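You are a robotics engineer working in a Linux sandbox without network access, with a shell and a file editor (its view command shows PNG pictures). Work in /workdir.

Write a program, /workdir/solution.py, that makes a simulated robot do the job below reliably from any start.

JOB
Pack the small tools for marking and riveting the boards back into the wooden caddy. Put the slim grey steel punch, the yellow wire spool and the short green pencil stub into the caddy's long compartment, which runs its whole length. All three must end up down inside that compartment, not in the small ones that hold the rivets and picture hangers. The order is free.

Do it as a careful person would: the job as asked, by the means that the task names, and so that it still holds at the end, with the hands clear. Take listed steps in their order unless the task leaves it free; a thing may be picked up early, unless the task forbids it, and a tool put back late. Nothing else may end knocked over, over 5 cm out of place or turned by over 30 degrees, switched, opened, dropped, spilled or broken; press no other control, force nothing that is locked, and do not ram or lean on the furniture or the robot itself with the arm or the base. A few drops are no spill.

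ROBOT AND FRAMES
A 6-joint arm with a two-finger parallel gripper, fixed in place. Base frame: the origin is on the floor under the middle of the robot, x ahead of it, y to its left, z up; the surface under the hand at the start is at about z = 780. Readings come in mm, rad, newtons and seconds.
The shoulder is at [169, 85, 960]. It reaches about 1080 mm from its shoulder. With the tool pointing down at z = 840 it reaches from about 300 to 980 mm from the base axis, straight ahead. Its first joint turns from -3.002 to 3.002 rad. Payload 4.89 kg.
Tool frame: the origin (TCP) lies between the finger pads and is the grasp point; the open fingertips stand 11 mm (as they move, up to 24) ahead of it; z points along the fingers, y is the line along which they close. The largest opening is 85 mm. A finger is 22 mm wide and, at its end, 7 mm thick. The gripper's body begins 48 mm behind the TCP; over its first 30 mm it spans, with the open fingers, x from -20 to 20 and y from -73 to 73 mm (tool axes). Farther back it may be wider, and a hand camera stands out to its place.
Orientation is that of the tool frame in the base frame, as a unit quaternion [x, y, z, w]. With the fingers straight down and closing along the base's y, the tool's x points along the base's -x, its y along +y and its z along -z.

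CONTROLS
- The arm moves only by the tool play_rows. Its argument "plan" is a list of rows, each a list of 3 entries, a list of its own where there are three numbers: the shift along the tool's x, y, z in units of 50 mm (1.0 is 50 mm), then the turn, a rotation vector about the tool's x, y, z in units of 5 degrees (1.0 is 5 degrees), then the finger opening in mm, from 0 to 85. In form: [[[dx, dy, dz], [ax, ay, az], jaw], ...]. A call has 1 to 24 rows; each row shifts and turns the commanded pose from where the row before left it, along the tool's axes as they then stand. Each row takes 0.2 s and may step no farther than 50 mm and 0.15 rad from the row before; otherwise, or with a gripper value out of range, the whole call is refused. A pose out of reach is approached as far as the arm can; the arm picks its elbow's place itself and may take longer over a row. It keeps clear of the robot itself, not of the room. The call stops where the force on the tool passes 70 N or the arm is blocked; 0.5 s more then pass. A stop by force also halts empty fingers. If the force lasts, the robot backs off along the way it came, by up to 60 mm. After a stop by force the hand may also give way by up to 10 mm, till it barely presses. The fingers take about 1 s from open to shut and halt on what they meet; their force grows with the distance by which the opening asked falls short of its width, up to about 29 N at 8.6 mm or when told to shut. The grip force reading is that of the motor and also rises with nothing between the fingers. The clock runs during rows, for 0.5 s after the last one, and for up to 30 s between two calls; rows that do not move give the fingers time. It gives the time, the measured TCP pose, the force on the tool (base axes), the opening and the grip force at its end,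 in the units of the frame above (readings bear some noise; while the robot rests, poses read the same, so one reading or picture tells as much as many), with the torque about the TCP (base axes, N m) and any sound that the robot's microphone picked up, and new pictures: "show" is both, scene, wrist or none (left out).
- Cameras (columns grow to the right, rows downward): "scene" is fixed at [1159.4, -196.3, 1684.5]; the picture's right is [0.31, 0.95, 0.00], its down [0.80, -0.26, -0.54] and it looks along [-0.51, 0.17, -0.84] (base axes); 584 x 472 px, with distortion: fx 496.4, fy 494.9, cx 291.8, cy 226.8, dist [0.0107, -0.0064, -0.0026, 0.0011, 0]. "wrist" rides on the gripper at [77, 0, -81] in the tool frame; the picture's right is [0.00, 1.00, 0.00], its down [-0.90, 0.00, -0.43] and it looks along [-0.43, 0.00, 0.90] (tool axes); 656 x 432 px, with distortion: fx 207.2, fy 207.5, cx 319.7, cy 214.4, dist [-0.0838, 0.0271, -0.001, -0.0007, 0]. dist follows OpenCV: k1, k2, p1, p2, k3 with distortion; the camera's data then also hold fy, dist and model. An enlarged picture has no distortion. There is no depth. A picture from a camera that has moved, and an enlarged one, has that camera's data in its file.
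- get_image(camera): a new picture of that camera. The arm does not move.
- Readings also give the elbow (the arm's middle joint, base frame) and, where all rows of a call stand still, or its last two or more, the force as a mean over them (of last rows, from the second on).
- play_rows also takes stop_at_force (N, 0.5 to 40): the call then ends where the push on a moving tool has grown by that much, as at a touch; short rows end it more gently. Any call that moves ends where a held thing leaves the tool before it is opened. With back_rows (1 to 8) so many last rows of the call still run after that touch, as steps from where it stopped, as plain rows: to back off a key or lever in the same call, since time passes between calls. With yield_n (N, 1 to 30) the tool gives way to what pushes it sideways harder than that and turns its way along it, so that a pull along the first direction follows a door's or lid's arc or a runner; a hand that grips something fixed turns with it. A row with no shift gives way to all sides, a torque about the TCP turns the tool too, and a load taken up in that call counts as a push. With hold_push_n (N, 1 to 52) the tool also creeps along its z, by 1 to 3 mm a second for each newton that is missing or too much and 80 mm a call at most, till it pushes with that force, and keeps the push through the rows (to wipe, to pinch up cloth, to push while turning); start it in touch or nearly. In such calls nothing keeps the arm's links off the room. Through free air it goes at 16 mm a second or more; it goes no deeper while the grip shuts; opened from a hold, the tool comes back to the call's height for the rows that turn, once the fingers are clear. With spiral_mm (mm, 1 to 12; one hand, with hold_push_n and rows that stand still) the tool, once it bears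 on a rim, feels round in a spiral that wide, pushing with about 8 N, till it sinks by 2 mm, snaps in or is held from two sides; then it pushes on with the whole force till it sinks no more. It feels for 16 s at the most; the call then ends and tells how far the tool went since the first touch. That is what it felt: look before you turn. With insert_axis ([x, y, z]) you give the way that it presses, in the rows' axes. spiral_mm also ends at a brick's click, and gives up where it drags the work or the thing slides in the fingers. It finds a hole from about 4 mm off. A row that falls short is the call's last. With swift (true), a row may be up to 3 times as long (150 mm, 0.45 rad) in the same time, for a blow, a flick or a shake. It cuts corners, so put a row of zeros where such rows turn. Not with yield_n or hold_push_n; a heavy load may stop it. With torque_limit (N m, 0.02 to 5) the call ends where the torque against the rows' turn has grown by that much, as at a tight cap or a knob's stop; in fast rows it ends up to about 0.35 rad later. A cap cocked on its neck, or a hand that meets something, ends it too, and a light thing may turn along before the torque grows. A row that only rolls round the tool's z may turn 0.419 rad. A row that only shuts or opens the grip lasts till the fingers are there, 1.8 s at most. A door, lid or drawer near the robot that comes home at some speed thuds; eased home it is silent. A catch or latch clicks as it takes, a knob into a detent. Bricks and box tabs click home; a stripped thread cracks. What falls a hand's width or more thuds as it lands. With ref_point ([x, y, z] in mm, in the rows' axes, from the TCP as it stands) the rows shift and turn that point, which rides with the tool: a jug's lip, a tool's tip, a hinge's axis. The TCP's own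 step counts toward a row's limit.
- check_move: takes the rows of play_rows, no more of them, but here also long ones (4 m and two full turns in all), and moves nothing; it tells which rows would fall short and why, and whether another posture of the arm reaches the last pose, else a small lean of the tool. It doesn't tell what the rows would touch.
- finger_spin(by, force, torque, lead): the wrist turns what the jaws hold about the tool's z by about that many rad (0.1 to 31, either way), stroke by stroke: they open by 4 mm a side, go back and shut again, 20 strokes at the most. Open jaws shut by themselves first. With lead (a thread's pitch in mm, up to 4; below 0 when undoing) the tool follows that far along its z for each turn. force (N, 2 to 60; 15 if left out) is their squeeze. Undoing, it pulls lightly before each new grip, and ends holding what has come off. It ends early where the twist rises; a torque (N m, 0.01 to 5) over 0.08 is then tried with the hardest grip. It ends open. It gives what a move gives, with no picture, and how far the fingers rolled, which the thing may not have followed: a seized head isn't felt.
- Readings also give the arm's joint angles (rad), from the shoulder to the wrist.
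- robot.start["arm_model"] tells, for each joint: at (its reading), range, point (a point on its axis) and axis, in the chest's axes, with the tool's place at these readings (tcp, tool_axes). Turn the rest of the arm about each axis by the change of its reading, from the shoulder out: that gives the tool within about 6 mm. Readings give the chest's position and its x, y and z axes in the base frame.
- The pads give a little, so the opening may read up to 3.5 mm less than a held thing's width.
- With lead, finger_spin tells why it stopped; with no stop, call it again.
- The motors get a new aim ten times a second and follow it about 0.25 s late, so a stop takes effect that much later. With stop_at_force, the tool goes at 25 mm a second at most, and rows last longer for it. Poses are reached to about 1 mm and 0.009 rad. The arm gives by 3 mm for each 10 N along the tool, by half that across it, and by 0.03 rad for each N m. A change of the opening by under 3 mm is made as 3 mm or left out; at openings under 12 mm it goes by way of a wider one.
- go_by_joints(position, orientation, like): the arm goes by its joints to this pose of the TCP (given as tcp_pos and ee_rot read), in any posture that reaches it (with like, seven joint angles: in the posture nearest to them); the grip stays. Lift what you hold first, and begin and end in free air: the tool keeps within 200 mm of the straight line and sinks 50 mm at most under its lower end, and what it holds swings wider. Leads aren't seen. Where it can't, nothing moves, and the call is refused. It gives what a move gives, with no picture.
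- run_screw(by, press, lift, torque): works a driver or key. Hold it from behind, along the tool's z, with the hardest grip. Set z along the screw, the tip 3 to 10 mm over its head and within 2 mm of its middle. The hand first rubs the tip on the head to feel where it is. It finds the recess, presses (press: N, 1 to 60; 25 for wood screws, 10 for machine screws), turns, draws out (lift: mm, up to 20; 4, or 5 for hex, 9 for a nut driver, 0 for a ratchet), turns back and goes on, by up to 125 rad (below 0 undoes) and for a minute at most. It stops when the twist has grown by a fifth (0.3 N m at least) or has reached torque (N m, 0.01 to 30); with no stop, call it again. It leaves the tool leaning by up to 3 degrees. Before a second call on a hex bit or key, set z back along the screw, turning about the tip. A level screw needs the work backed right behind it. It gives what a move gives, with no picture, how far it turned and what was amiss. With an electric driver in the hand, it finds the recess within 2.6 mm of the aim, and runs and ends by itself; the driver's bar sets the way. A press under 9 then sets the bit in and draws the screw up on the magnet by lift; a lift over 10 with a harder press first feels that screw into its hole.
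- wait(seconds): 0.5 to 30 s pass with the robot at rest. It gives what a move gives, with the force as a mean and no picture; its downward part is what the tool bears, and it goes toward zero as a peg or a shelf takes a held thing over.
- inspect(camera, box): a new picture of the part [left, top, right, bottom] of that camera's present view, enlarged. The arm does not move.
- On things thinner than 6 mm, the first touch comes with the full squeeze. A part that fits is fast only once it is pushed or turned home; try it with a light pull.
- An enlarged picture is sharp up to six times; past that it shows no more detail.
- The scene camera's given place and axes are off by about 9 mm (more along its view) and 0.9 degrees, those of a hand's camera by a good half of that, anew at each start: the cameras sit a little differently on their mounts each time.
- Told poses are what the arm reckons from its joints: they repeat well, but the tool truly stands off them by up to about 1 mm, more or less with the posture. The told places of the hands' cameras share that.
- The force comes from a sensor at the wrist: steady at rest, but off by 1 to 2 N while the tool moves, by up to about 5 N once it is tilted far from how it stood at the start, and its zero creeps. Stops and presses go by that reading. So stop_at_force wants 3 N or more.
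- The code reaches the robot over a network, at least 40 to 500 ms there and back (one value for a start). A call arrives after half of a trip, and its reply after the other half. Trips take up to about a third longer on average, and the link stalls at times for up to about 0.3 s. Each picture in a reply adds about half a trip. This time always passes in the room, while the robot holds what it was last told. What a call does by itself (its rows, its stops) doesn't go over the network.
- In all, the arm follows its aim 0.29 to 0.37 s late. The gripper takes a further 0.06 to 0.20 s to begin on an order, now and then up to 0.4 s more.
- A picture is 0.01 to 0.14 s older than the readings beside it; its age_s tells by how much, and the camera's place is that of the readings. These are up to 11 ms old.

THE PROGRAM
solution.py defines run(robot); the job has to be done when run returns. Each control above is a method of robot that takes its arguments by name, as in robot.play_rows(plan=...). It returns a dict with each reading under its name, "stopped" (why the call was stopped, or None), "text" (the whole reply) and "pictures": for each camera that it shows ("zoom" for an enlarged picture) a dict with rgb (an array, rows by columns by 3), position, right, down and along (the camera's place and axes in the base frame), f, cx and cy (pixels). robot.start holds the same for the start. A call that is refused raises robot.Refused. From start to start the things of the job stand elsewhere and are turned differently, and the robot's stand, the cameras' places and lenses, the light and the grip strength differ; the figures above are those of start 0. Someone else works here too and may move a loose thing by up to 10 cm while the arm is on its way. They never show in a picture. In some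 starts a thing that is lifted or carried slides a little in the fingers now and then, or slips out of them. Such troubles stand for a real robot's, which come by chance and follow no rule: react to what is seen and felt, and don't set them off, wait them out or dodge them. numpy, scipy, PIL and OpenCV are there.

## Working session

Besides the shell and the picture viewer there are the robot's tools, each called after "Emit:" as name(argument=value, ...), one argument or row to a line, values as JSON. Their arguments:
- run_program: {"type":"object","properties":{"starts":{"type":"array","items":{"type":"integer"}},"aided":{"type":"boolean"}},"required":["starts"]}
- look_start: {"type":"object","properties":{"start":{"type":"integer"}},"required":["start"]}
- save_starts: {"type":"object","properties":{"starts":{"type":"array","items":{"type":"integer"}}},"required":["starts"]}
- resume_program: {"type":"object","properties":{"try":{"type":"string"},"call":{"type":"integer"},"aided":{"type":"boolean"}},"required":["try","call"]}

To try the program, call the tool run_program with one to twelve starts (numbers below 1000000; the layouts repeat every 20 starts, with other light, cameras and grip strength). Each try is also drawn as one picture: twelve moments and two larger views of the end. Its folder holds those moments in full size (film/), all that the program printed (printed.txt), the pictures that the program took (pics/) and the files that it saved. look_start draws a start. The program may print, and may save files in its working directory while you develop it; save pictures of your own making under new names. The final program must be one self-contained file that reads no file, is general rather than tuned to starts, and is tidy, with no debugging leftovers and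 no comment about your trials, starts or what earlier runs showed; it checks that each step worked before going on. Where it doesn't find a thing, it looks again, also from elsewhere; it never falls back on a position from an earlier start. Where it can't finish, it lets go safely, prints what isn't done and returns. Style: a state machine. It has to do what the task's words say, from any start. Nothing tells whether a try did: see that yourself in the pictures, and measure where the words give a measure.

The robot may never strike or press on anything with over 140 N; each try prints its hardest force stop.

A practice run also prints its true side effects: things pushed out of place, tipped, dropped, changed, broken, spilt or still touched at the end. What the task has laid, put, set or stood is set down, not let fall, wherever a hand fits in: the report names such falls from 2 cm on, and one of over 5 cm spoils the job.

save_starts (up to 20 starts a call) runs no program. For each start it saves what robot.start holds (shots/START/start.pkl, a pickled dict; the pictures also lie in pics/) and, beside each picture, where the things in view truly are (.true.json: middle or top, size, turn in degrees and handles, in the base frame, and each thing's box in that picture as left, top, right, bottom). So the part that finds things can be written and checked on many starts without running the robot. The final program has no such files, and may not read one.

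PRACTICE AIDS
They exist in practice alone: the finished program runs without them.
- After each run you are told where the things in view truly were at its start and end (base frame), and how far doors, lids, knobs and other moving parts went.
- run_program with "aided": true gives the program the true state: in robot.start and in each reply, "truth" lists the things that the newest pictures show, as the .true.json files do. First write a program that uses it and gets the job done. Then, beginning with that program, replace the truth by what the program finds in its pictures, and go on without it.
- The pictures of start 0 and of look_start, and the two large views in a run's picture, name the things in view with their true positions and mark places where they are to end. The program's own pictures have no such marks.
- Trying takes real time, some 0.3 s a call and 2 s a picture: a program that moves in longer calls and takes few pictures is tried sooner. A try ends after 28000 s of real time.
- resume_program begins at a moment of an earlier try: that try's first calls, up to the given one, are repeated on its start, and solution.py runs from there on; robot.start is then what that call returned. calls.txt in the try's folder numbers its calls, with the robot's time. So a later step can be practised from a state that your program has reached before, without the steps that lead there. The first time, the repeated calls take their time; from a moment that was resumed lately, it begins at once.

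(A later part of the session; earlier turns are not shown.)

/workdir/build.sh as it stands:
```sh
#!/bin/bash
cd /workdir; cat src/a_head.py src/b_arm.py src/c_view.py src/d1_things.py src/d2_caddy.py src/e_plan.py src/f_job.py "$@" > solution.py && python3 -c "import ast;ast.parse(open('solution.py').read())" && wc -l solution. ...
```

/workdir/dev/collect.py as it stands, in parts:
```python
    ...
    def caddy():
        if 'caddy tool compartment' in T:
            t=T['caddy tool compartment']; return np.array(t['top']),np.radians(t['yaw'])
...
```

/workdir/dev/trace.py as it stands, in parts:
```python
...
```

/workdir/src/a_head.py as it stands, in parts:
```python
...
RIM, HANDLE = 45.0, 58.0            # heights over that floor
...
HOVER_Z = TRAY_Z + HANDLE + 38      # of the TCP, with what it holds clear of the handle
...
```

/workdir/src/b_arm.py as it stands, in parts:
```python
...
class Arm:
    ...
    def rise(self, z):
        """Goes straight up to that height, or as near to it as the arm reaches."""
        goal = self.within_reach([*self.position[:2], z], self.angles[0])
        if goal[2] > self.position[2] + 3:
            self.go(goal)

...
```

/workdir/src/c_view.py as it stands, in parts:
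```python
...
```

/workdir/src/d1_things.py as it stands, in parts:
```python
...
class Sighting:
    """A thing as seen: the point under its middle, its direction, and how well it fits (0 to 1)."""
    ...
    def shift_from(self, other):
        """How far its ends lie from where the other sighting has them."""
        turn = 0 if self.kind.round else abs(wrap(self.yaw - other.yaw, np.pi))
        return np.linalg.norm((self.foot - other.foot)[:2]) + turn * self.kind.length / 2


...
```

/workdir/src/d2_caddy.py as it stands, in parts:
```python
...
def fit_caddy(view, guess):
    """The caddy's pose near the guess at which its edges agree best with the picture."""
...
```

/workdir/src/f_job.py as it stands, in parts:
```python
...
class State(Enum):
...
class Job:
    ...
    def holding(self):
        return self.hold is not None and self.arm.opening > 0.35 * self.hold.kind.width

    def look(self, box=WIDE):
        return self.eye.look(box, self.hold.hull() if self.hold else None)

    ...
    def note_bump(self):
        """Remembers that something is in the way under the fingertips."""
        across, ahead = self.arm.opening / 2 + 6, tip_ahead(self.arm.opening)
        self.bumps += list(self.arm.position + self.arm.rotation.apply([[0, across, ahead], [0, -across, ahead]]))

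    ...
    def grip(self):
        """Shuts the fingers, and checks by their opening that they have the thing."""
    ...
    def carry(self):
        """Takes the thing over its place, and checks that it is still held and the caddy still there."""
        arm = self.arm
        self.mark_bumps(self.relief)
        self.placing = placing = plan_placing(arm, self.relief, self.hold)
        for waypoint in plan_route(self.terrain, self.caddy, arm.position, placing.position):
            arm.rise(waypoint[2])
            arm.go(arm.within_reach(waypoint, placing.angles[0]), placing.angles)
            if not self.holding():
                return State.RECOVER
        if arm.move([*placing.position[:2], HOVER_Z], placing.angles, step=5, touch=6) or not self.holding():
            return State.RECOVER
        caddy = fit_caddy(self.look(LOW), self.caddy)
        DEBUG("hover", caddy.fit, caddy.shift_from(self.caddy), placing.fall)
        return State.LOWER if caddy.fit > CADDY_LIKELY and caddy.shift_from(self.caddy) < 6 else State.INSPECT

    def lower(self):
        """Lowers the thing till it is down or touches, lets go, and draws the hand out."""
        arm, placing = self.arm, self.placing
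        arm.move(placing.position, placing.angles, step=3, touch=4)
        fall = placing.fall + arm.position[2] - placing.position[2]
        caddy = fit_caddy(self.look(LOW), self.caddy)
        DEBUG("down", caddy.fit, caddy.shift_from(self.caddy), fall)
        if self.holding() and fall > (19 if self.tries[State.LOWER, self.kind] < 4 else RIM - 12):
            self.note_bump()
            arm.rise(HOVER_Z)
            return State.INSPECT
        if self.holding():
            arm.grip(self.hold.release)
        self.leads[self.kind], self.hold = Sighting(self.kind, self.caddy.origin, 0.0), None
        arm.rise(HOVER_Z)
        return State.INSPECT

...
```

```bash
cd /workdir && cat src/c_view.py src/d1_things.py
```

```text
# --------------------------------------------------------------------------- pictures

@dataclass
class View:
    """An undistorted picture and its camera; the columns of `axes` are right, down, along."""
    tones: np.ndarray       # brightness, warmth and greenness, from the colours' logarithms
    position: np.ndarray
    axes: np.ndarray
    focal: float
    centre: np.ndarray
    valid: np.ndarray       # 255 at the pixels that the hand does not cover

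    @classmethod
    def of(cls, picture):
        axes = Rotation.from_matrix(np.c_[picture["right"], picture["down"], picture["along"]])
        logs = np.log(np.asarray(picture["rgb"], np.float32) + 4)
        tones = logs @ np.float32([[1 / 3, 1, -0.5], [1 / 3, 0, 1], [1 / 3, -1, -0.5]])
        return cls(tones, np.array(picture["position"], float), axes.as_matrix(), picture["f"],
                   np.array([picture["cx"], picture["cy"]]), np.full(logs.shape[:2], 255, np.uint8))

    def covered(self, bodies):
        """The same view without what these bodies, each given by points round it, hide."""
        valid = self.valid.copy()
        for points in bodies:
            ahead = points[(points - self.position) @ self.axes[:, 2] > 20]
            cv2.fillConvexPoly(valid, cv2.convexHull(self.project(ahead).astype(np.int32)), 0)
        return replace(self, valid=cv2.erode(valid, disc(0.012 * self.focal)))

    def remounted(self, error):
        """The same picture, with the camera shifted and turned in its own axes."""
        return replace(self, position=self.position + self.axes @ error[:3],
                       axes=self.axes @ Rotation.from_rotvec(error[3:]).as_matrix())

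    def project(self, points):
        local = (np.asarray(points) - self.position) @ self.axes
        return self.centre + self.focal * local[..., :2] / np.maximum(local[..., 2:], 1e-3)

    def on_level(self, pixels, z):
        """Where the rays of these pixels meet the level z."""
        rays = (np.asarray(pixels) - self.centre) / self.focal @ self.axes[:, :2].T + self.axes[:, 2]
        return self.position + rays * (z - self.position[2]) / np.minimum(rays[..., 2:], -0.05)

    def sample(self, image, points):
        """An image of this view at a grid of points in space; 0 outside the picture."""
        pixels = np.clip(self.project(points), -9, 9999).astype(np.float32)
        return cv2.remap(image, pixels[..., 0], pixels[..., 1], cv2.INTER_LINEAR)

    def sees(self, points):
        return self.sample(self.valid, points) == 255

    def overhead(self, centre, z, reach):
        """As if the camera had looked straight down, with 1 mm to a pixel on the level z."""
        grid = level_grid(centre, z, reach, 1.0)
        tones, seen = self.sample(self.tones, grid), self.sees(grid)
        weight = seen.astype(np.float32)[..., None]
        filling = cv2.blur(tones * weight, (61, 61)) / (cv2.blur(weight, (61, 61))[..., None] + 1e-4)
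        return View(np.where(seen[..., None], tones, filling), self.position,
                    np.array([[0.0, 1, 0], [1, 0, 0], [0, 0, -1]]), self.position[2] - z,
                    (self.position - grid[0, 0])[1::-1], seen * np.uint8(255))


def level_grid(centre, z, reach, cell, yaw=0.0):
    """A grid of points on the level z; rows run along the yaw and columns to its left."""
    rows, cols = (cell * np.arange(-int(r / cell), int(r / cell) + 1) for r in np.broadcast_to(reach, 2))
    return (np.array([centre[0], centre[1], z]) + rows[:, None, None] * heading(yaw)
            + cols[None, :, None] * heading(yaw + np.pi / 2))


def bench_matches(views, centre, search):
    """Pixel pairs at which two of the views show the same mark on the bench."""
    half, cell = 12, 0.8
    grid = level_grid(centre, BENCH_Z, 240, cell)
    rim = search + half + 1
    images, masks = [], []
    for view in views:
        grey = view.sample(view.tones, grid)[..., 0]
        images.append(blur(grey, 1.2) - blur(grey, 6))
        mask = cv2.erode(view.sees(grid).astype(np.uint8), np.ones((41, 41)))
        masks.append(np.pad(mask[rim:-rim, rim:-rim], rim))
    pairs = []
    for i, j in zip(*np.triu_indices(len(views), 1)):
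        corners = cv2.goodFeaturesToTrack(images[i], 70, 0.002, 14, mask=masks[i] & masks[j], blockSize=9)
        found = []
        for col, row in [] if corners is None else corners[:, 0].astype(int):
            patch = images[i][row - half:row + half + 1, col - half:col + half + 1]
            window = images[j][row - rim + 1:row + rim, col - rim + 1:col + rim]
            score = cv2.matchTemplate(window, patch, cv2.TM_CCOEFF_NORMED)
            r, c = np.unravel_index(score.argmax(), score.shape)
            if score[r, c] > 0.75 and 0 < min(r, c) and max(r, c) < 2 * search:
                shift = [r + vertex(score[r - 1:r + 2, c]) - search, c + vertex(score[r, c - 1:c + 2]) - search, 0]
                found.append([grid[row, col], grid[row, col] + cell * np.array(shift)])
        if found:
            found = np.array(found)
            pairs.append((i, j, views[i].project(found[:, 0]), views[j].project(found[:, 1])))
    return pairs


def vertex(three):
    """Where the parabola through three values peaks, from the middle one."""
    return 0.5 * (three[0] - three[2]) / min(three[0] - 2 * three[1] + three[2], -1e-9)


def calibrate(views, centre):
    """The camera's mounting error under which the views agree on the bench, or None."""
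    error = np.zeros(6)
    expected = np.array([4, 4, 8, 0.008, 0.008, 0.008])
    for search, tolerances in ((30, (8, 5, 3, 2, 1.2)), (6, (2, 1.2, 0.8, 0.8))):
        pairs = bench_matches([view.remounted(error) for view in views], centre, search)
        if not pairs:
            return None

        def misfits(guess):
            fixed = [view.remounted(guess) for view in views]
            return np.vstack([fixed[i].on_level(a, BENCH_Z) - fixed[j].on_level(b, BENCH_Z)
                              for i, j, a, b in pairs])[:, :2]

        for tolerance in tolerances:
            weight = 1 / (1 + (misfits(error) ** 2).sum(1, keepdims=True) / tolerance ** 2)
            error = least_squares(lambda guess: np.r_[(weight * misfits(guess)).ravel(), guess / expected],
                                  error, x_scale=expected).x
    agreeing = np.linalg.norm(misfits(error), axis=1) < 1.2
    return error if agreeing.sum() >= 60 and np.all(np.abs(error) < 5 * expected) else None


def colour_cast(views):
    """The tones to take off all pictures, so that the bluest large surface reads as BLUE_TILE."""
    tones = np.vstack([blur(view.tones, 2)[view.valid > 0][::7] for view in views])
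    bluest = tones[tones[:, 1] < np.percentile(tones[:, 1], 25)]
    return np.float32([0, *(np.median(bluest[:, 1:], axis=0) - BLUE_TILE)])


WIDE, CLOSE, LOW = [132, 0, 508, 250], [170, 100, 470, 300], [70, 10, 570, 343]     # parts of the picture


class Eye:
    """Takes pictures with the hand camera, corrected for its mounting and its colour cast."""

    def __init__(self, robot, arm):
        self.robot, self.arm = robot, arm
        self.mount, self.cast = np.zeros(6), np.zeros(3, np.float32)

    def corrected(self, view):
        return replace(view.remounted(self.mount), tones=view.tones - self.cast)

    def look(self, box=WIDE, held=None):
        """A view of that part of the picture; `held` are points round a held thing (tool frame)."""
        opening = max(self.arm.opening, 0.1)
        hand, tip = hand_outline(opening), tip_ahead(opening)
        parts = [hand[(side * hand[:, 1] > 0) & (low < hand[:, 2]) & (hand[:, 2] < high)]
                 for side in (-1, 1) for low, high in ((tip - 41, 30), (-70, tip - 37))]
        parts += [] if held is None else [held]
        picture = self.robot.inspect(camera="wrist", box=box)["pictures"]["zoom"]
        return self.corrected(View.of(picture)).covered(
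            self.arm.position + self.arm.rotation.apply(part) for part in parts)


# --------------------------------------------------------------------------- finding things

@dataclass
class Sighting:
    """A thing as seen: the point under its middle, its direction, and how well it fits (0 to 1)."""
    kind: Kind
    foot: np.ndarray
    yaw: float
    fit: float = 0.0

    def covers(self, points, margin=0.0, slack=0.0):
        """Which points lie over it or within the margin; a rod's ends are lengthened by the slack."""
        along, across, _ = np.moveaxis(spun(points - self.foot, -self.yaw), -1, 0)
        if self.kind.round:
            return np.hypot(along, across) < self.kind.width / 2 + margin
        return ((np.abs(along) < self.kind.length / 2 + margin + slack)
                & (np.abs(across) < self.kind.width / 2 + margin))

    def shift_from(self, other):
        """How far its ends lie from where the other sighting has them."""
        turn = 0 if self.kind.round else abs(wrap(self.yaw - other.yaw, np.pi))
        return np.linalg.norm((self.foot - other.foot)[:2]) + turn * self.kind.length / 2


def traits(kind, tones):
    """Two images, in 1 mm cells, in which the thing stands out from whatever it lies on."""
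    light, warm, green = cv2.split(blur(tones, 0.6))
    if kind is SPOOL:
        return np.dstack([ramp(warm, 0.2, 0.4) * ramp(green - 0.1 * warm, 0.015, 0.06), 0 * warm])
    if kind is PENCIL:
        both = np.dstack([ramp(green, 0.02, 0.22), 0.7 * np.clip(warm, -0.2, 0.45)])
        return cv2.morphologyEx(both, cv2.MORPH_TOPHAT, disc(7))
    matt = cv2.morphologyEx(light, cv2.MORPH_OPEN, disc(3))
    dark = np.minimum(cv2.morphologyEx(matt, cv2.MORPH_BLACKHAT, disc(10)), 0.7)
    grey = ramp(np.abs(warm - 0.05), 0.35, 0.03)
    gleam = blur(np.minimum(light - matt, 0.3), 1)
    return np.dstack([grey * (0.5 + dark), 4 * gleam * grey])


def pattern(kind, cell):
    """A grid round the thing at the origin, its traits there, and its share of each cell."""
    grid = level_grid((0, 0), 0, (kind.length / 2 + 10, kind.width / 2 + 8), cell)
    along, across = grid[..., 0], grid[..., 1]
    radius = kind.radius(along)
    body = ramp(radius - np.abs(across), -0.8, 0.8)
    if kind is SPOOL:
        expected = body, 0 * body
    elif kind is PENCIL:
        expected = body * (0.15 + 0.75 * ramp(along - kind.shoulder, 1, -1)), 0.4 * body
    else:
        ridge = np.exp(-(across / 3) ** 2) * ramp(along, -43, -35) * ramp(along, 30, 15)
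        expected = 0.8 * body, 0.8 * ridge
    return grid, np.dstack(expected).astype(np.float32), body


def fit_thing(view, image, guess, free_level=False, in_sight=0.7):
    """The sighting near the guess at which the traits agree best with the thing's pattern.

    The fit counts for less where less than the share `in_sight` of the thing can be seen.
    """
    kind = guess.kind
    grid, expected, body = pattern(kind, 1.0)
    heights = (1.0, kind.height) if kind.round else (kind.height / 2,)
    ray = (view.position - guess.foot) / (view.position - guess.foot)[2]

    def posed(change):
        foot = guess.foot + [*change[:2], 0] + free_level * 3 * change[3] * ray
        return Sighting(kind, foot, guess.yaw + (not kind.round) * change[2] / 30)

    def mismatch(change):
        trial = posed(change)
        points = trial.foot + spun(grid, trial.yaw)
        seen = view.sees(points + heights[-1] * UP)
        share = body[seen].sum() / body.sum()
        if share < 0.4 * in_sight:
            return 0.0
        found = np.min([view.sample(image, points + height * UP) for height in heights], 0)[seen]
        found, wanted = found - found.mean(0), expected[seen] - expected[seen].mean(0)
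        power = (wanted ** 2).sum()
        agreement = (found * wanted).sum() / np.sqrt(power * max((found ** 2).sum(), 0.4 * power))
        return -agreement * min(share / in_sight, 1)

    best = minimize(mismatch, np.zeros(4), method="Nelder-Mead",
                    options={"initial_simplex": np.vstack([np.zeros(4), 1.5 * np.eye(4)]),
                             "xatol": 0.1, "fatol": 0.001, "maxfev": 150})
    return replace(posed(best.x), fit=-best.fun)


def best_matches(view, image, template, cell, centre, reach, yaws, count):
    """The points and yaws, within reach of the centre, at which a template fits an image best."""
    rows, cols = (size // 2 for size in template.shape[:2])
    image = blur(image, 0.3 * cell)
    found = []
    for yaw in yaws:
        grid = level_grid(centre, centre[2], (reach + rows * cell, reach + cols * cell), cell, yaw)
        score = cv2.matchTemplate(view.sample(image, grid), template, cv2.TM_CCOEFF_NORMED)
        grid = grid[rows:-rows, cols:-cols]
        score *= view.sees(grid)
        peaks = np.argwhere((score > 0.2) & (score == cv2.dilate(score, np.ones((9, 9)))))
        for row, col in peaks[np.argsort(-score[tuple(peaks.T)])[:count]]:
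            found.append((float(score[row, col]), grid[row, col].copy(), yaw))
    chosen = []
    for _, point, yaw in sorted(found, key=lambda entry: -entry[0]):
        if len(chosen) < count and all(np.linalg.norm(point - other) > 10 or np.cos(yaw - way) < 0.8
                                       for other, way in chosen):
            chosen.append((point, yaw))
    return chosen


def top_view(view, kind, centre, reach):
    """The view from straight above, and the thing's traits in it."""
    top = view.overhead(centre, centre[2] + kind.height / 2, reach + 70)
    return top, traits(kind, top.tones).astype(np.float32)


def find_thing(view, kind, centre, reach, wanted=lambda sighting: True):
    """What looks most like the thing, within reach of the centre and on its level."""
    middle = kind.height / 2 * UP
    top, image = top_view(view, kind, centre, reach)
    yaws = [0.0] if kind.round else np.linspace(-np.pi, np.pi, 60, endpoint=False)
    matches = best_matches(top, image, pattern(kind, 2.0)[1], 2.0, centre + middle, reach, yaws, 6)
    fits = [fit_thing(top, image, Sighting(kind, point - middle, yaw)) for point, yaw in matches]
    return max(filter(wanted, fits), key=lambda sighting: sighting.fit, default=Sighting(kind, centre, 0.0))


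def with_level(view, sighting):
    """The sighting on the bench if tiles surround it, else on the level that its size tells of."""
    kind, middle = sighting.kind, sighting.kind.height / 2 * UP
    grid = level_grid(sighting.foot, sighting.foot[2] + middle[2], 60, 2.0)
    around = sighting.covers(grid, margin=14) & ~sighting.covers(grid, margin=5) & view.sees(grid)
    if np.sum(view.sample(view.tones, grid)[around, 1] > WOOD) > 0.75 * around.sum():
        return fit_thing(*top_view(view, kind, sighting.foot, 20), sighting, free_level=True)
    foot = view.on_level(view.project(sighting.foot + middle), BENCH_Z + middle[2]) - middle
    return replace(sighting, foot=foot)
```

```bash
cd /workdir && cat src/d2_caddy.py src/e_plan.py
```

```text
# --------------------------------------------------------------------------- the caddy

# Its boards, from the middle of the long compartment's floor: across, along and upwards.
CADDY_BASE = (-139.0, 48.0, -81.0, 81.0, BENCH_Z - TRAY_Z, 0.0)
LONG_FLOOR = (-HALF_WIDTH, HALF_WIDTH, -HALF_LENGTH, HALF_LENGTH, 0.0, 0.0)
CADDY_BOARDS = [
    (-130.0, -52.0, -18.0, -13.0, 0.0, 40.0),   # dividers of the small compartments
    (-130.0, -52.0, 8.0, 12.5, 0.0, 40.0),
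    (-139.0, -130.0, -81.0, 81.0, 0.0, 43.0),   # their back wall
    (-139.0, 48.0, -81.0, -75.5, 0.0, RIM),     # ends
    (-139.0, 48.0, 75.5, 81.0, 0.0, RIM),
    (42.0, 48.0, -81.0, 81.0, 0.0, RIM),        # outer wall of the long compartment
    (-52.0, -42.0, -81.0, 81.0, 0.0, RIM),      # middle wall
    (-54.5, -42.0, -88.0, 92.0, RIM, HANDLE),   # handle
]


@dataclass
class Caddy:
    """The middle of the long compartment's floor, and the direction from the handle to it."""
    origin: np.ndarray
    yaw: float
    fit: float = 0.0

    def local(self, points):
        return spun(points - self.origin, -self.yaw)

    def over(self, box, points, margin=0.0):
        """Which of the points lie over a box, or within the margin of that."""
        a, b, _ = np.moveaxis(self.local(points), -1, 0)
        return (box[0] - margin < a) & (a < box[1] + margin) & (box[2] - margin < b) & (b < box[3] + margin)

    def shift_from(self, other):
        return np.linalg.norm(self.origin - other.origin) + 60 * abs(wrap(self.yaw - other.yaw))

    def corners(self, box):
        """A box's eight corners; the upper four come last."""
        return self.origin + spun([(a, b, z) for z in box[4:] for a in box[:2] for b in box[2:4]], self.yaw)

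    def draw(self, view, floor, side, top):
        """Its picture in the view, with these values on its floor and its boards' faces."""
        image = np.zeros((*view.valid.shape, np.size(floor)), np.uint8)
        base, boards = self.corners(CADDY_BASE), [self.corners(box) for box in CADDY_BOARDS]
        faces = [(base, side), (base[4:], floor)] + [(board, side) for board in boards]
        for points, value in faces + [(board[4:], top) for board in boards]:
            outline = cv2.convexHull(np.rint(16 * view.project(points)).astype(np.int32))
            cv2.fillConvexPoly(image, outline, value, cv2.LINE_8, 4)
        return image


def caddy_traits(tones):
    """Two images: where there is wood, and how light that wood is."""
    light, warm, _ = cv2.split(blur(tones, 0.6))
    wood = ramp(warm, 0.08, 0.22)
    level = np.average(light, weights=wood + 1e-6)
    return np.dstack([0.6 * wood, wood * np.clip(light - level, -0.8, 0.8)]).astype(np.float32)


def caddy_pattern(view, caddy):
    drawn = caddy.draw(view, floor=(60, 0), side=(60, 60), top=(60, 120)).astype(np.float32) / 100
    drawn[..., 1] -= drawn[..., 0]
    return drawn


def fit_caddy(view, guess):
    """The caddy's pose near the guess at which its edges agree best with the picture."""
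    middle = guess.corners(CADDY_BASE).mean(0)
    top = view.overhead(middle, TRAY_Z + RIM, 150)
    image = caddy_traits(top.tones)

    def posed(change):
        return Caddy(guess.origin + [*change[:2], 0], guess.yaw + change[2] / 80)

    def mismatch(change, where, fine, coarse):
        drawn = caddy_pattern(top, posed(change))
        wanted = (blur(drawn, fine + 0.4) - cv2.blur(drawn, (coarse, coarse)))[where]
        return -(found * wanted).sum() / np.sqrt((found ** 2).sum() * (wanted ** 2).sum() + 1e-6)

    change = np.zeros(3)
    for fine, coarse in ((2.5, 31), (0.7, 11)):
        near = cv2.dilate(caddy_pattern(top, posed(change))[..., 0], disc(5)) > 0
        where = near & (cv2.erode(top.valid, disc(3)) > 0)
        found = (blur(image, fine) - cv2.blur(image, (coarse, coarse)))[where]
        best = minimize(mismatch, change, (where, fine, coarse), method="Nelder-Mead",
                        options={"initial_simplex": change + np.vstack([np.zeros(3), 1.6 * fine * np.eye(3)]),
                                 "xatol": 0.2 * fine, "fatol": 0.002, "maxfev": 80})
        change = best.x
    return replace(posed(change), fit=-best.fun * min(where.sum() / (0.4 * near.sum() + 1), 1))


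def find_caddy(view, reach=260):
    """The best fit of the caddy within reach of the point under the camera."""
    under = np.array([*view.position[:2], TRAY_Z + RIM])
    top = view.overhead(under, under[2], reach + 110)
    offset = np.array([-np.mean(CADDY_BASE[:2]), 0, -RIM])
    template = top.sample(blur(caddy_pattern(top, Caddy(under + offset, 0.0)), 2),
                          level_grid(under, under[2], (108, 96), 4.0))
    yaws = np.linspace(-np.pi, np.pi, 60, endpoint=False)
    matches = best_matches(top, caddy_traits(top.tones), template, 4.0, under, reach, yaws, 1)
    fits = [fit_caddy(view, Caddy(point + spun(offset, way), way))
            for point, yaw in matches for way in (yaw, yaw + np.pi)]
    return max(fits, key=lambda caddy: caddy.fit, default=Caddy(under, 0.0))


def long_floor(view, caddy):
    """The view, cut down to the floor of the long compartment."""
    floor = caddy.draw(view, floor=255, side=0, top=0)[..., 0]
    long_side = np.zeros_like(floor)
    corners = np.rint(view.project(caddy.corners(LONG_FLOOR))).astype(np.int32)
    cv2.fillConvexPoly(long_side, cv2.convexHull(corners), 255)
    return replace(view, valid=view.valid & floor & long_side)


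def light_scraps(floor, points):
    """At which points of a 1 mm grid something of light wood lies on the dark floor."""
    light, seen = floor.sample(floor.tones, points)[..., 0], floor.sees(points)
    lighter = seen & (light > np.median(light[seen]) + 0.6)
    return cv2.dilate(cv2.erode(lighter.astype(np.uint8), disc(4)), disc(5)) > 0


# --------------------------------------------------------------------------- planning

class Terrain:
    """Upper bounds for what stands on the bench: it is lower than any ray that reached bare tiles."""

    def __init__(self):
        self.views = []

    def add(self, view):
        light, warm, _ = cv2.split(blur(view.tones, 1.5))
        bare = (warm < WOOD) & (view.valid > 0)
        if bare.any():
            bare &= light > np.percentile(light[bare], 75) - 1.0
            bare = cv2.morphologyEx(bare * np.uint8(255), cv2.MORPH_CLOSE, disc(3))
            self.views.append(replace(view, tones=None, valid=bare))

    def heights(self, grid, caddy, stride=1):
        """The bounds over a grid of points, with the caddy's own shape where it stands."""
        coarse = grid[::stride, ::stride] * [1, 1, 0]
        height = np.full(coarse.shape[:2], TALL_Z, np.float32)
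        for z in np.linspace(TALL_Z, BENCH_Z, 11):
            height[np.any([view.sees(coarse + z * UP) for view in self.views], 0)] = z
        height = height[np.ix_(*((np.arange(size) + stride // 2) // stride for size in grid.shape[:2]))]
        height[caddy.over(CADDY_BASE, grid, 14) & (height > TRAY_Z + RIM)] = TRAY_Z + RIM
        height[caddy.over(CADDY_BASE, grid)] = TRAY_Z + RIM
        height[caddy.over(LONG_FLOOR, grid)] = TRAY_Z
        height[caddy.over(CADDY_BOARDS[-1], grid, 0.5)] = TRAY_Z + HANDLE
        return height


class Relief:
    """A map of heights in 1 mm cells round a point."""
    REACH = 200

    def __init__(self, terrain, caddy, origin, yaw):
        self.origin, self.axes = origin * [1, 1, 0], heading([yaw, yaw + np.pi / 2])
        self.cells = level_grid(origin, 0, self.REACH, 1.0, yaw)
        self.height = terrain.heights(self.cells, caddy, stride=4)

    def raise_to(self, where, z):
        self.height[where] = np.maximum(self.height[where], z)

    def grown(self, margins):
        """The heights with everything widened by each of the margins."""
        return np.array([cv2.dilate(self.height, disc(margin)) for margin in margins])

    def under(self, layers, points):
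        index = np.rint((points - self.origin) @ self.axes.T).astype(int) + self.REACH
        index = np.clip(index, 0, 2 * self.REACH)
        return layers[:, index[..., 0], index[..., 1]]


MARGINS, MARGIN_WEIGHTS = (1.5, 3, 5, 8), np.array([0.35, 0.35, 0.2, 0.1])


@dataclass
class Grasp:
    """How the hand takes a thing: its yaw from the thing's, the place along it, and the opening."""
    turn: float
    along: float
    opening: float

    def pose(self, sighting):
        """The TCP's position and yaw, with the fingertips on what the thing lies on."""
        position = sighting.foot + self.along * heading(sighting.yaw) + tip_ahead(self.opening) * UP
        return position, sighting.yaw + self.turn


def plan_grasp(arm, relief, sighting):
    """The grasp at which the hand is best clear of the thing's neighbours."""
    kind, layers = sighting.kind, relief.grown(MARGINS)

    def cost(grasp):
        position, yaw = grasp.pose(sighting)
        points = position + orientation(yaw).apply(hand_outline(grasp.opening))
        clash = np.clip(relief.under(layers, points) - points[:, 2] - 1, 0, 30)
        return (10 * MARGIN_WEIGHTS @ clash.mean(1) + 0.6 * abs(grasp.along - kind.grip)
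                - 0.5 * grasp.opening + abs(wrap(yaw - arm.azimuth(position)))
                + 5 * arm.overreach([*position[:2], HOVER_Z], yaw))

    turns = np.linspace(0, 2 * np.pi, 36 if kind.round else 2, endpoint=False)
    shifts = [0] if kind.round else [0, -5, 5, -10, 10]
    return min((Grasp(turn, kind.grip + shift, kind.width + play)
                for turn in turns for shift in shifts for play in (18, 13, 9)), key=cost)


@dataclass
class Hold:
    """How a thing sits in the fingers: its middle (tool frame) and where its point faces."""
    kind: Kind
    middle: np.ndarray
    facing: int

    def outline(self, slack=0.0):
        """Points on the thing's underside; a rod's ends are lengthened by the slack."""
        kind = self.kind
        if kind.round:
            ring = heading(np.linspace(0, 2 * np.pi, 24, endpoint=False)) * kind.width / 2
            points = np.vstack([ring, 0.6 * ring[::2], [[0, 0, 0]]])
        else:
            along = np.linspace(-kind.length / 2 - slack, kind.length / 2 + slack, 21)
            radius = np.interp(along, [kind.shoulder, kind.length / 2], [kind.width / 2, 1])
            points = np.vstack([np.c_[self.facing * along, side * radius, 0 * along]
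                                for side in (-1, 1)])
        return points + self.middle + [0, 0, kind.height / 2]

    def hull(self):
        """Points round all that it may cover in a picture."""
        outline = self.outline(slack=5)
        return np.vstack([outline + [0, 0, 6], outline - [0, 0, self.kind.height]])

    @property
    def release(self):
        """The opening that lets it go."""
        return max(self.kind.width + 5.5, 13.5)


@dataclass
class Placing:
    position: np.ndarray    # of the TCP when the fingers open
    angles: np.ndarray
    fall: float             # from there to the compartment's floor


def plan_placing(arm, relief, hold):
    """Searches for the pose that brings the thing lowest over free floor, with room to spare."""
    layers = relief.grown(MARGINS)
    hand, body, padded = hand_outline(hold.release), hold.outline(), hold.outline(slack=4)

    def judge(samples):
        spot = relief.origin + samples[:, :2] @ relief.axes
        matrix = orientation(*samples[:, 2:].T).as_matrix()

        def lowest(points):
            offsets = np.einsum("nij,kj->nki", matrix, points)
            ground = relief.under(layers, spot[:, None] + offsets)
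            return (ground - offsets[..., 2]).max(-1), ground.max(-1)

        hand_z, _ = lowest(hand)
        thing_z, _ = lowest(padded)
        _, bed = lowest(body)
        levels = np.maximum(hand_z, thing_z)
        falls = levels + (matrix @ body.mean(0))[:, 2] - TRAY_Z
        hover = spot + HOVER_Z * UP
        cost = (MARGIN_WEIGHTS @ falls + 1.6 * np.array([0.8, 0.15, 0.04, 0.01]) @ (bed - TRAY_Z)
                + 8 * np.abs(samples[:, 3:]).sum(1)
                + 5 * arm.overreach(hover, samples[:, 2], matrix[:, :, 2]))
        return cost, spot + levels[1][:, None] * UP, falls[1]

    random = np.random.default_rng(0)
    limit = np.array([HALF_WIDTH - 8, HALF_LENGTH - 8, np.pi, 0.35, 0.3])
    samples = random.uniform(-limit, limit, (12000, 5))
    samples[::2, 3:] = 0
    spread = np.array([6, 8, 0.25, 0.08, 0.05])
    for keep, scale in ((200, 1), (100, 0.7), (60, 0.5), (40, 0.3), (20, 0.2), (10, 0.1)):
        best = samples[np.argsort(judge(samples)[0])[:keep]]
        children = np.repeat(best, 3000 // keep, axis=0)
        children += random.normal(size=children.shape) * spread * scale * (random.random(children.shape) < 0.7)
        children[:, 3:] = np.clip(children[:, 3:], -limit[3:], limit[3:])
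        samples = np.vstack([best, children])
    cost, position, fall = judge(samples)
    best = cost.argmin()
    return Placing(position[best], samples[best, 2:], fall[best])


def plan_route(terrain, caddy, start, goal):
    """Waypoints for a carry that passes round the small compartments, each at a height clear of its leg."""
    near_end = -np.sign(caddy.origin @ heading(caddy.yaw + np.pi / 2))
    gates = [caddy.origin + spun([across, near_end * 112, 0], caddy.yaw)
             for across in (-170, -70) if across > caddy.local(start)[0]]
    around = np.vstack([heading(np.linspace(0, 2 * np.pi, 12, endpoint=False)) * radius for radius in (25, 58)])
    route = []
    for first, last in zip([start] + gates, gates + [goal]):
        corridor = np.linspace(first, last, 40)[:, None] + around
        route.append(np.array([*last[:2], max(HOVER_Z, terrain.heights(corridor, caddy).max() + 35)]))
    return route
```

```bash
cd /workdir && cat dev/trace.py dev/drops_head.py dev/drops.py dev/lib.py
```

```text
# ---- development tracing (not part of the final program)
import pickle as _pk, time as _tm
_LOG=[]; _TR=[]
def DEBUG(tag,*a): _TR.append(tag+'('+','.join(f'{x:.2f}' if isinstance(x,(float,np.floating)) else str(x) for x in a)+')')
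def _wrap():
    for st in State:
        def make(f,name):
            def g(self):
                try: return f(self)
                finally:
                    x=''
                    if name in('approach','descend','search'): t=self.target; x=f"{t.fit:.2f}@{t.foot[0]:.0f},{t.foot[1]:.0f}"+(f",z{t.foot[2]:.0f}" if abs(t.foot[2]-BENCH_Z)>1 else '')
                    if name=='grip': x=f"{self.arm.opening:.1f}/{self.grasp.opening:.0f}"
                    if name=='inspect': x=f"{self.caddy.fit:.2f}:{len(self.packed)}"
                    if name=='survey': x=' '.join(f"{l.fit:.2f}" for l in self.leads.values())
                    if name=='carry': x=f"z{_Z[0]:.0f}"
                    _TR.append(('\n'+str(self.kind and self.kind.name) if name=='choose' else name[:4])+(f'[{x}]' if x else ''))
            return g
        setattr(Job,st.value,make(getattr(Job,st.value),st.value))
    look=Eye.look
    def look2(self,box=WIDE,held=None):
        v=look(self,box,held); import inspect as _i
        _LOG.append(dict(state=[f.function for f in _i.stack()[1:5] if f.function in [s.value for s in State]],v=replace(v,tones=v.tones.astype(np.float16)),reading={k:x for k,x in self.arm.reading.items() if k not in('pictures','truth')}))
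        return v
    Eye.look=look2
_Z=[0]; _pr=plan_route
def plan_route(*a):
    r=_pr(*a); _Z[0]=max(p[2] for p in r); return r
_wrap()
def run(robot):
    j=Job(robot)
    try: j.run()
    finally:
        print(' '.join(_TR).replace(' \n','\n'),'t=%.0f'%j.arm.reading['t'])
        _pk.dump(dict(log=[{**l,'v':vars(l['v'])} for l in _LOG],mount=j.eye.mount,cast=j.eye.cast),open('log.pkl','wb'))
_STARTS={0: [511.0, -358.0, 1087.0], 1: [562.0, -30.0, 1152.0], 2: [423.0, -288.0, 1072.0], 3: [431.0, 129.0, 1154.0], 4: [591.0, 49.0, 1098.0], 5: [443.0, 372.0, 1111.0], 6: [333.0, -305.0, 1103.0], 7: [583.0, 196.0, 1082.0], 8: [391.0, -306.0, 1089.0], 9: [573.0, 19.0, 1071.0], 10: [439.0, -210.0, 1140.0], 11: [443.0, 439.0, 1079.0], 12: [575.0, 101.0, 1086.0], 13: [560.0, 42.0, 1140.0], 14: [546.0, -126.0, 1115.0], 15: [522.0, 203.0, 1086.0], 16: [498.0, 318.0, 1099.0], 17: [522.0, 320.0, 1157.0], 18: [438.0, -362.0, 1097.0], 19: [465.0, -180.0, 1120.0]}

# ---- development harness: lets each thing go at a chosen place, once
_SC={
0:dict(punch=(470,300,808,0.3),spool=(430,100,812,0),pencil=(470,-100,808,1.2)),
1:dict(punch=(790,250,883,0.6),spool=(770,60,883,0),pencil=(760,0,883,1.0)),
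2:dict(punch=(620,112,883,1.3),spool=(600,125,883,0),pencil=(640,110,883,1.3)),
3:dict(punch=(700,-225,883,0.4),spool=(715,-268,900,1.0),pencil=(680,-180,883,-1.0)),
4:dict(punch=(420,350,808,1.3),spool=(820,-280,883,0.5),pencil=(875,-255,883,0.4)),
5:dict(punch=(830,-275,883,0.5),spool=(600,100,940,0.5),pencil=(600,0,940,0.4)),
}
_carry=Job.carry; _done=set()
def _drop(self):
    p=np.array(self.arm.robot.start['tcp_pos']); lay=min(_STARTS,key=lambda i:np.linalg.norm(p-_STARTS[i]))
    s=_SC.get(lay,{}).get(self.kind.name)
    if s is None or self.kind in _done: return _carry(self)
    _done.add(self.kind); a=self.arm
    a.rise(max(s[2],910)); a.go([s[0],s[1],max(s[2],910)],[s[3],0,0]); a.move(s[:3],step=6,touch=5)
    a.grip(self.kind.width+14); a.rise(900); a.grip(0)
    r=a.robot.inspect(camera='wrist',box=[0,0,656,432]); n={'punch':'nail punch','spool':'wire spool','pencil':'pencil stub'}[self.kind.name]
    _TR.append('DROP'+str([(t['centre'],t['yaw'],t['tilt']) for t in r.get('truth',[]) if t['name']==n]).replace('.0','').replace(' ',''))
    return State.RECOVER
Job.carry=_drop
import pickle,time,sys,glob,os
sys.path.insert(0,'/workdir/dev'); from mont import mont
for n in sorted(glob.glob('/workdir/src/[a-e]*_*.py')): exec(compile(open(n).read(),n,'exec'))
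RUNS=sorted(glob.glob('/workdir/runs/00[67]_start*'))
NAMES={PUNCH:'nail punch',SPOOL:'wire spool',PENCIL:'pencil stub'}
def covers_of(reading,tag=''):
    R=Rotation.from_quat(reading['ee_rot']); p=np.array(reading['tcp_pos'])
    h=hand_outline(max(reading['gripper_width'],0)); h=h[h[:,2]>-70]
    out=[]
    for side in (-1,1):
        f=h[h[:,1]*side>=0]
        out+= [f[f[:,2]>-19],f[f[:,2]<-12]]
    if tag.startswith(('held','hover')):
        k={'punch':PUNCH,'spool':SPOOL,'pencil':PENCIL}[tag.split('_')[1]]
        out.append(np.array([[x,y,z] for x in (-k.length/2-10,k.length/2+10) for y in (-k.width/2,k.width/2) for z in (24-k.height,24)]))
    return [p+R.apply(o) for o in out]
def load(run):
    L=pickle.load(open(run+'/log.pkl','rb'))
    for l in L: l['raw']=View.of(l['pic']).covered(covers_of(l['reading'],l['tag'])); l['T']={t['name']:t for t in l['truth']}; l['rgb']=np.asarray(l['pic']['rgb'],np.uint8)
    f='/tmp/cal2_'+os.path.basename(run)+'.npy'
    if not os.path.exists(f):
        e=calibrate([l['raw'] for l in L[:8]],(620,0)); np.save(f,e)
    e=np.load(f); cast=colour_cast([l['raw'] for l in L[:8]])
    for l in L:
        l['v']=l['raw'].remounted(e); l['v'].tones=l['v'].tones-cast
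    return L,(e,cast)
def loadlog(run):
    D=pickle.load(open(glob.glob(f'/workdir/runs/{run}*')[0]+'/log.pkl','rb'))
    for l in D['log']:
        v=View(**l['v']); v.tones=v.tones.astype(np.float32); l['v']=v
    return D['log']
def bgr(t):
    M=np.linalg.inv(np.float32([[1/3,1,-.5],[1/3,0,1],[1/3,-1,-.5]]))
    return np.clip(np.exp(t@M)-4,0,255).astype(np.uint8)[...,::-1].copy()
def shown(l,i=''):
    im=bgr(l['v'].tones); im[cv2.Canny(l['v'].valid,50,100)>0]=(0,255,0); cv2.putText(im,f"{i} {l['state'][:1]}",(5,25),0,0.8,(0,0,255),2); return im
```

```bash
cd /workdir && python3 - <<'E'
p='src/f_job.py'; s=open(p).read()
old=s[s.index('        caddy = fit_caddy(self.look(LOW), self.caddy)\n        DEBUG("down"'):s.index('        if self.holding():\n            arm.grip(self.hold.release)\n        self.leads[self.kind], self.hold = Sighting(self.kind, self.caddy.origin')]
new='''        caddy = fit_caddy(self.look(LOW), self.caddy)
        DEBUG("down", caddy.fit, caddy.shift_from(self.caddy), fall)
        tries = self.tries[State.LOWER, self.kind]
        shifted = tries < 3 and (caddy.fit < 0.15 or caddy.shift_from(self.caddy) > 8)
        blocked = fall > (19 if tries < 4 else RIM - 12)
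        if self.holding() and (shifted or blocked):
            if not shifted:
                self.note_bump()
            arm.rise(HOVER_Z)
            return State.INSPECT
'''
s=s.replace(old,new); open(p,'w').write(s)
E
./build.sh dev/trace.py dev/drops_head.py dev/drops.py
```

```text
1230 solution.py
```

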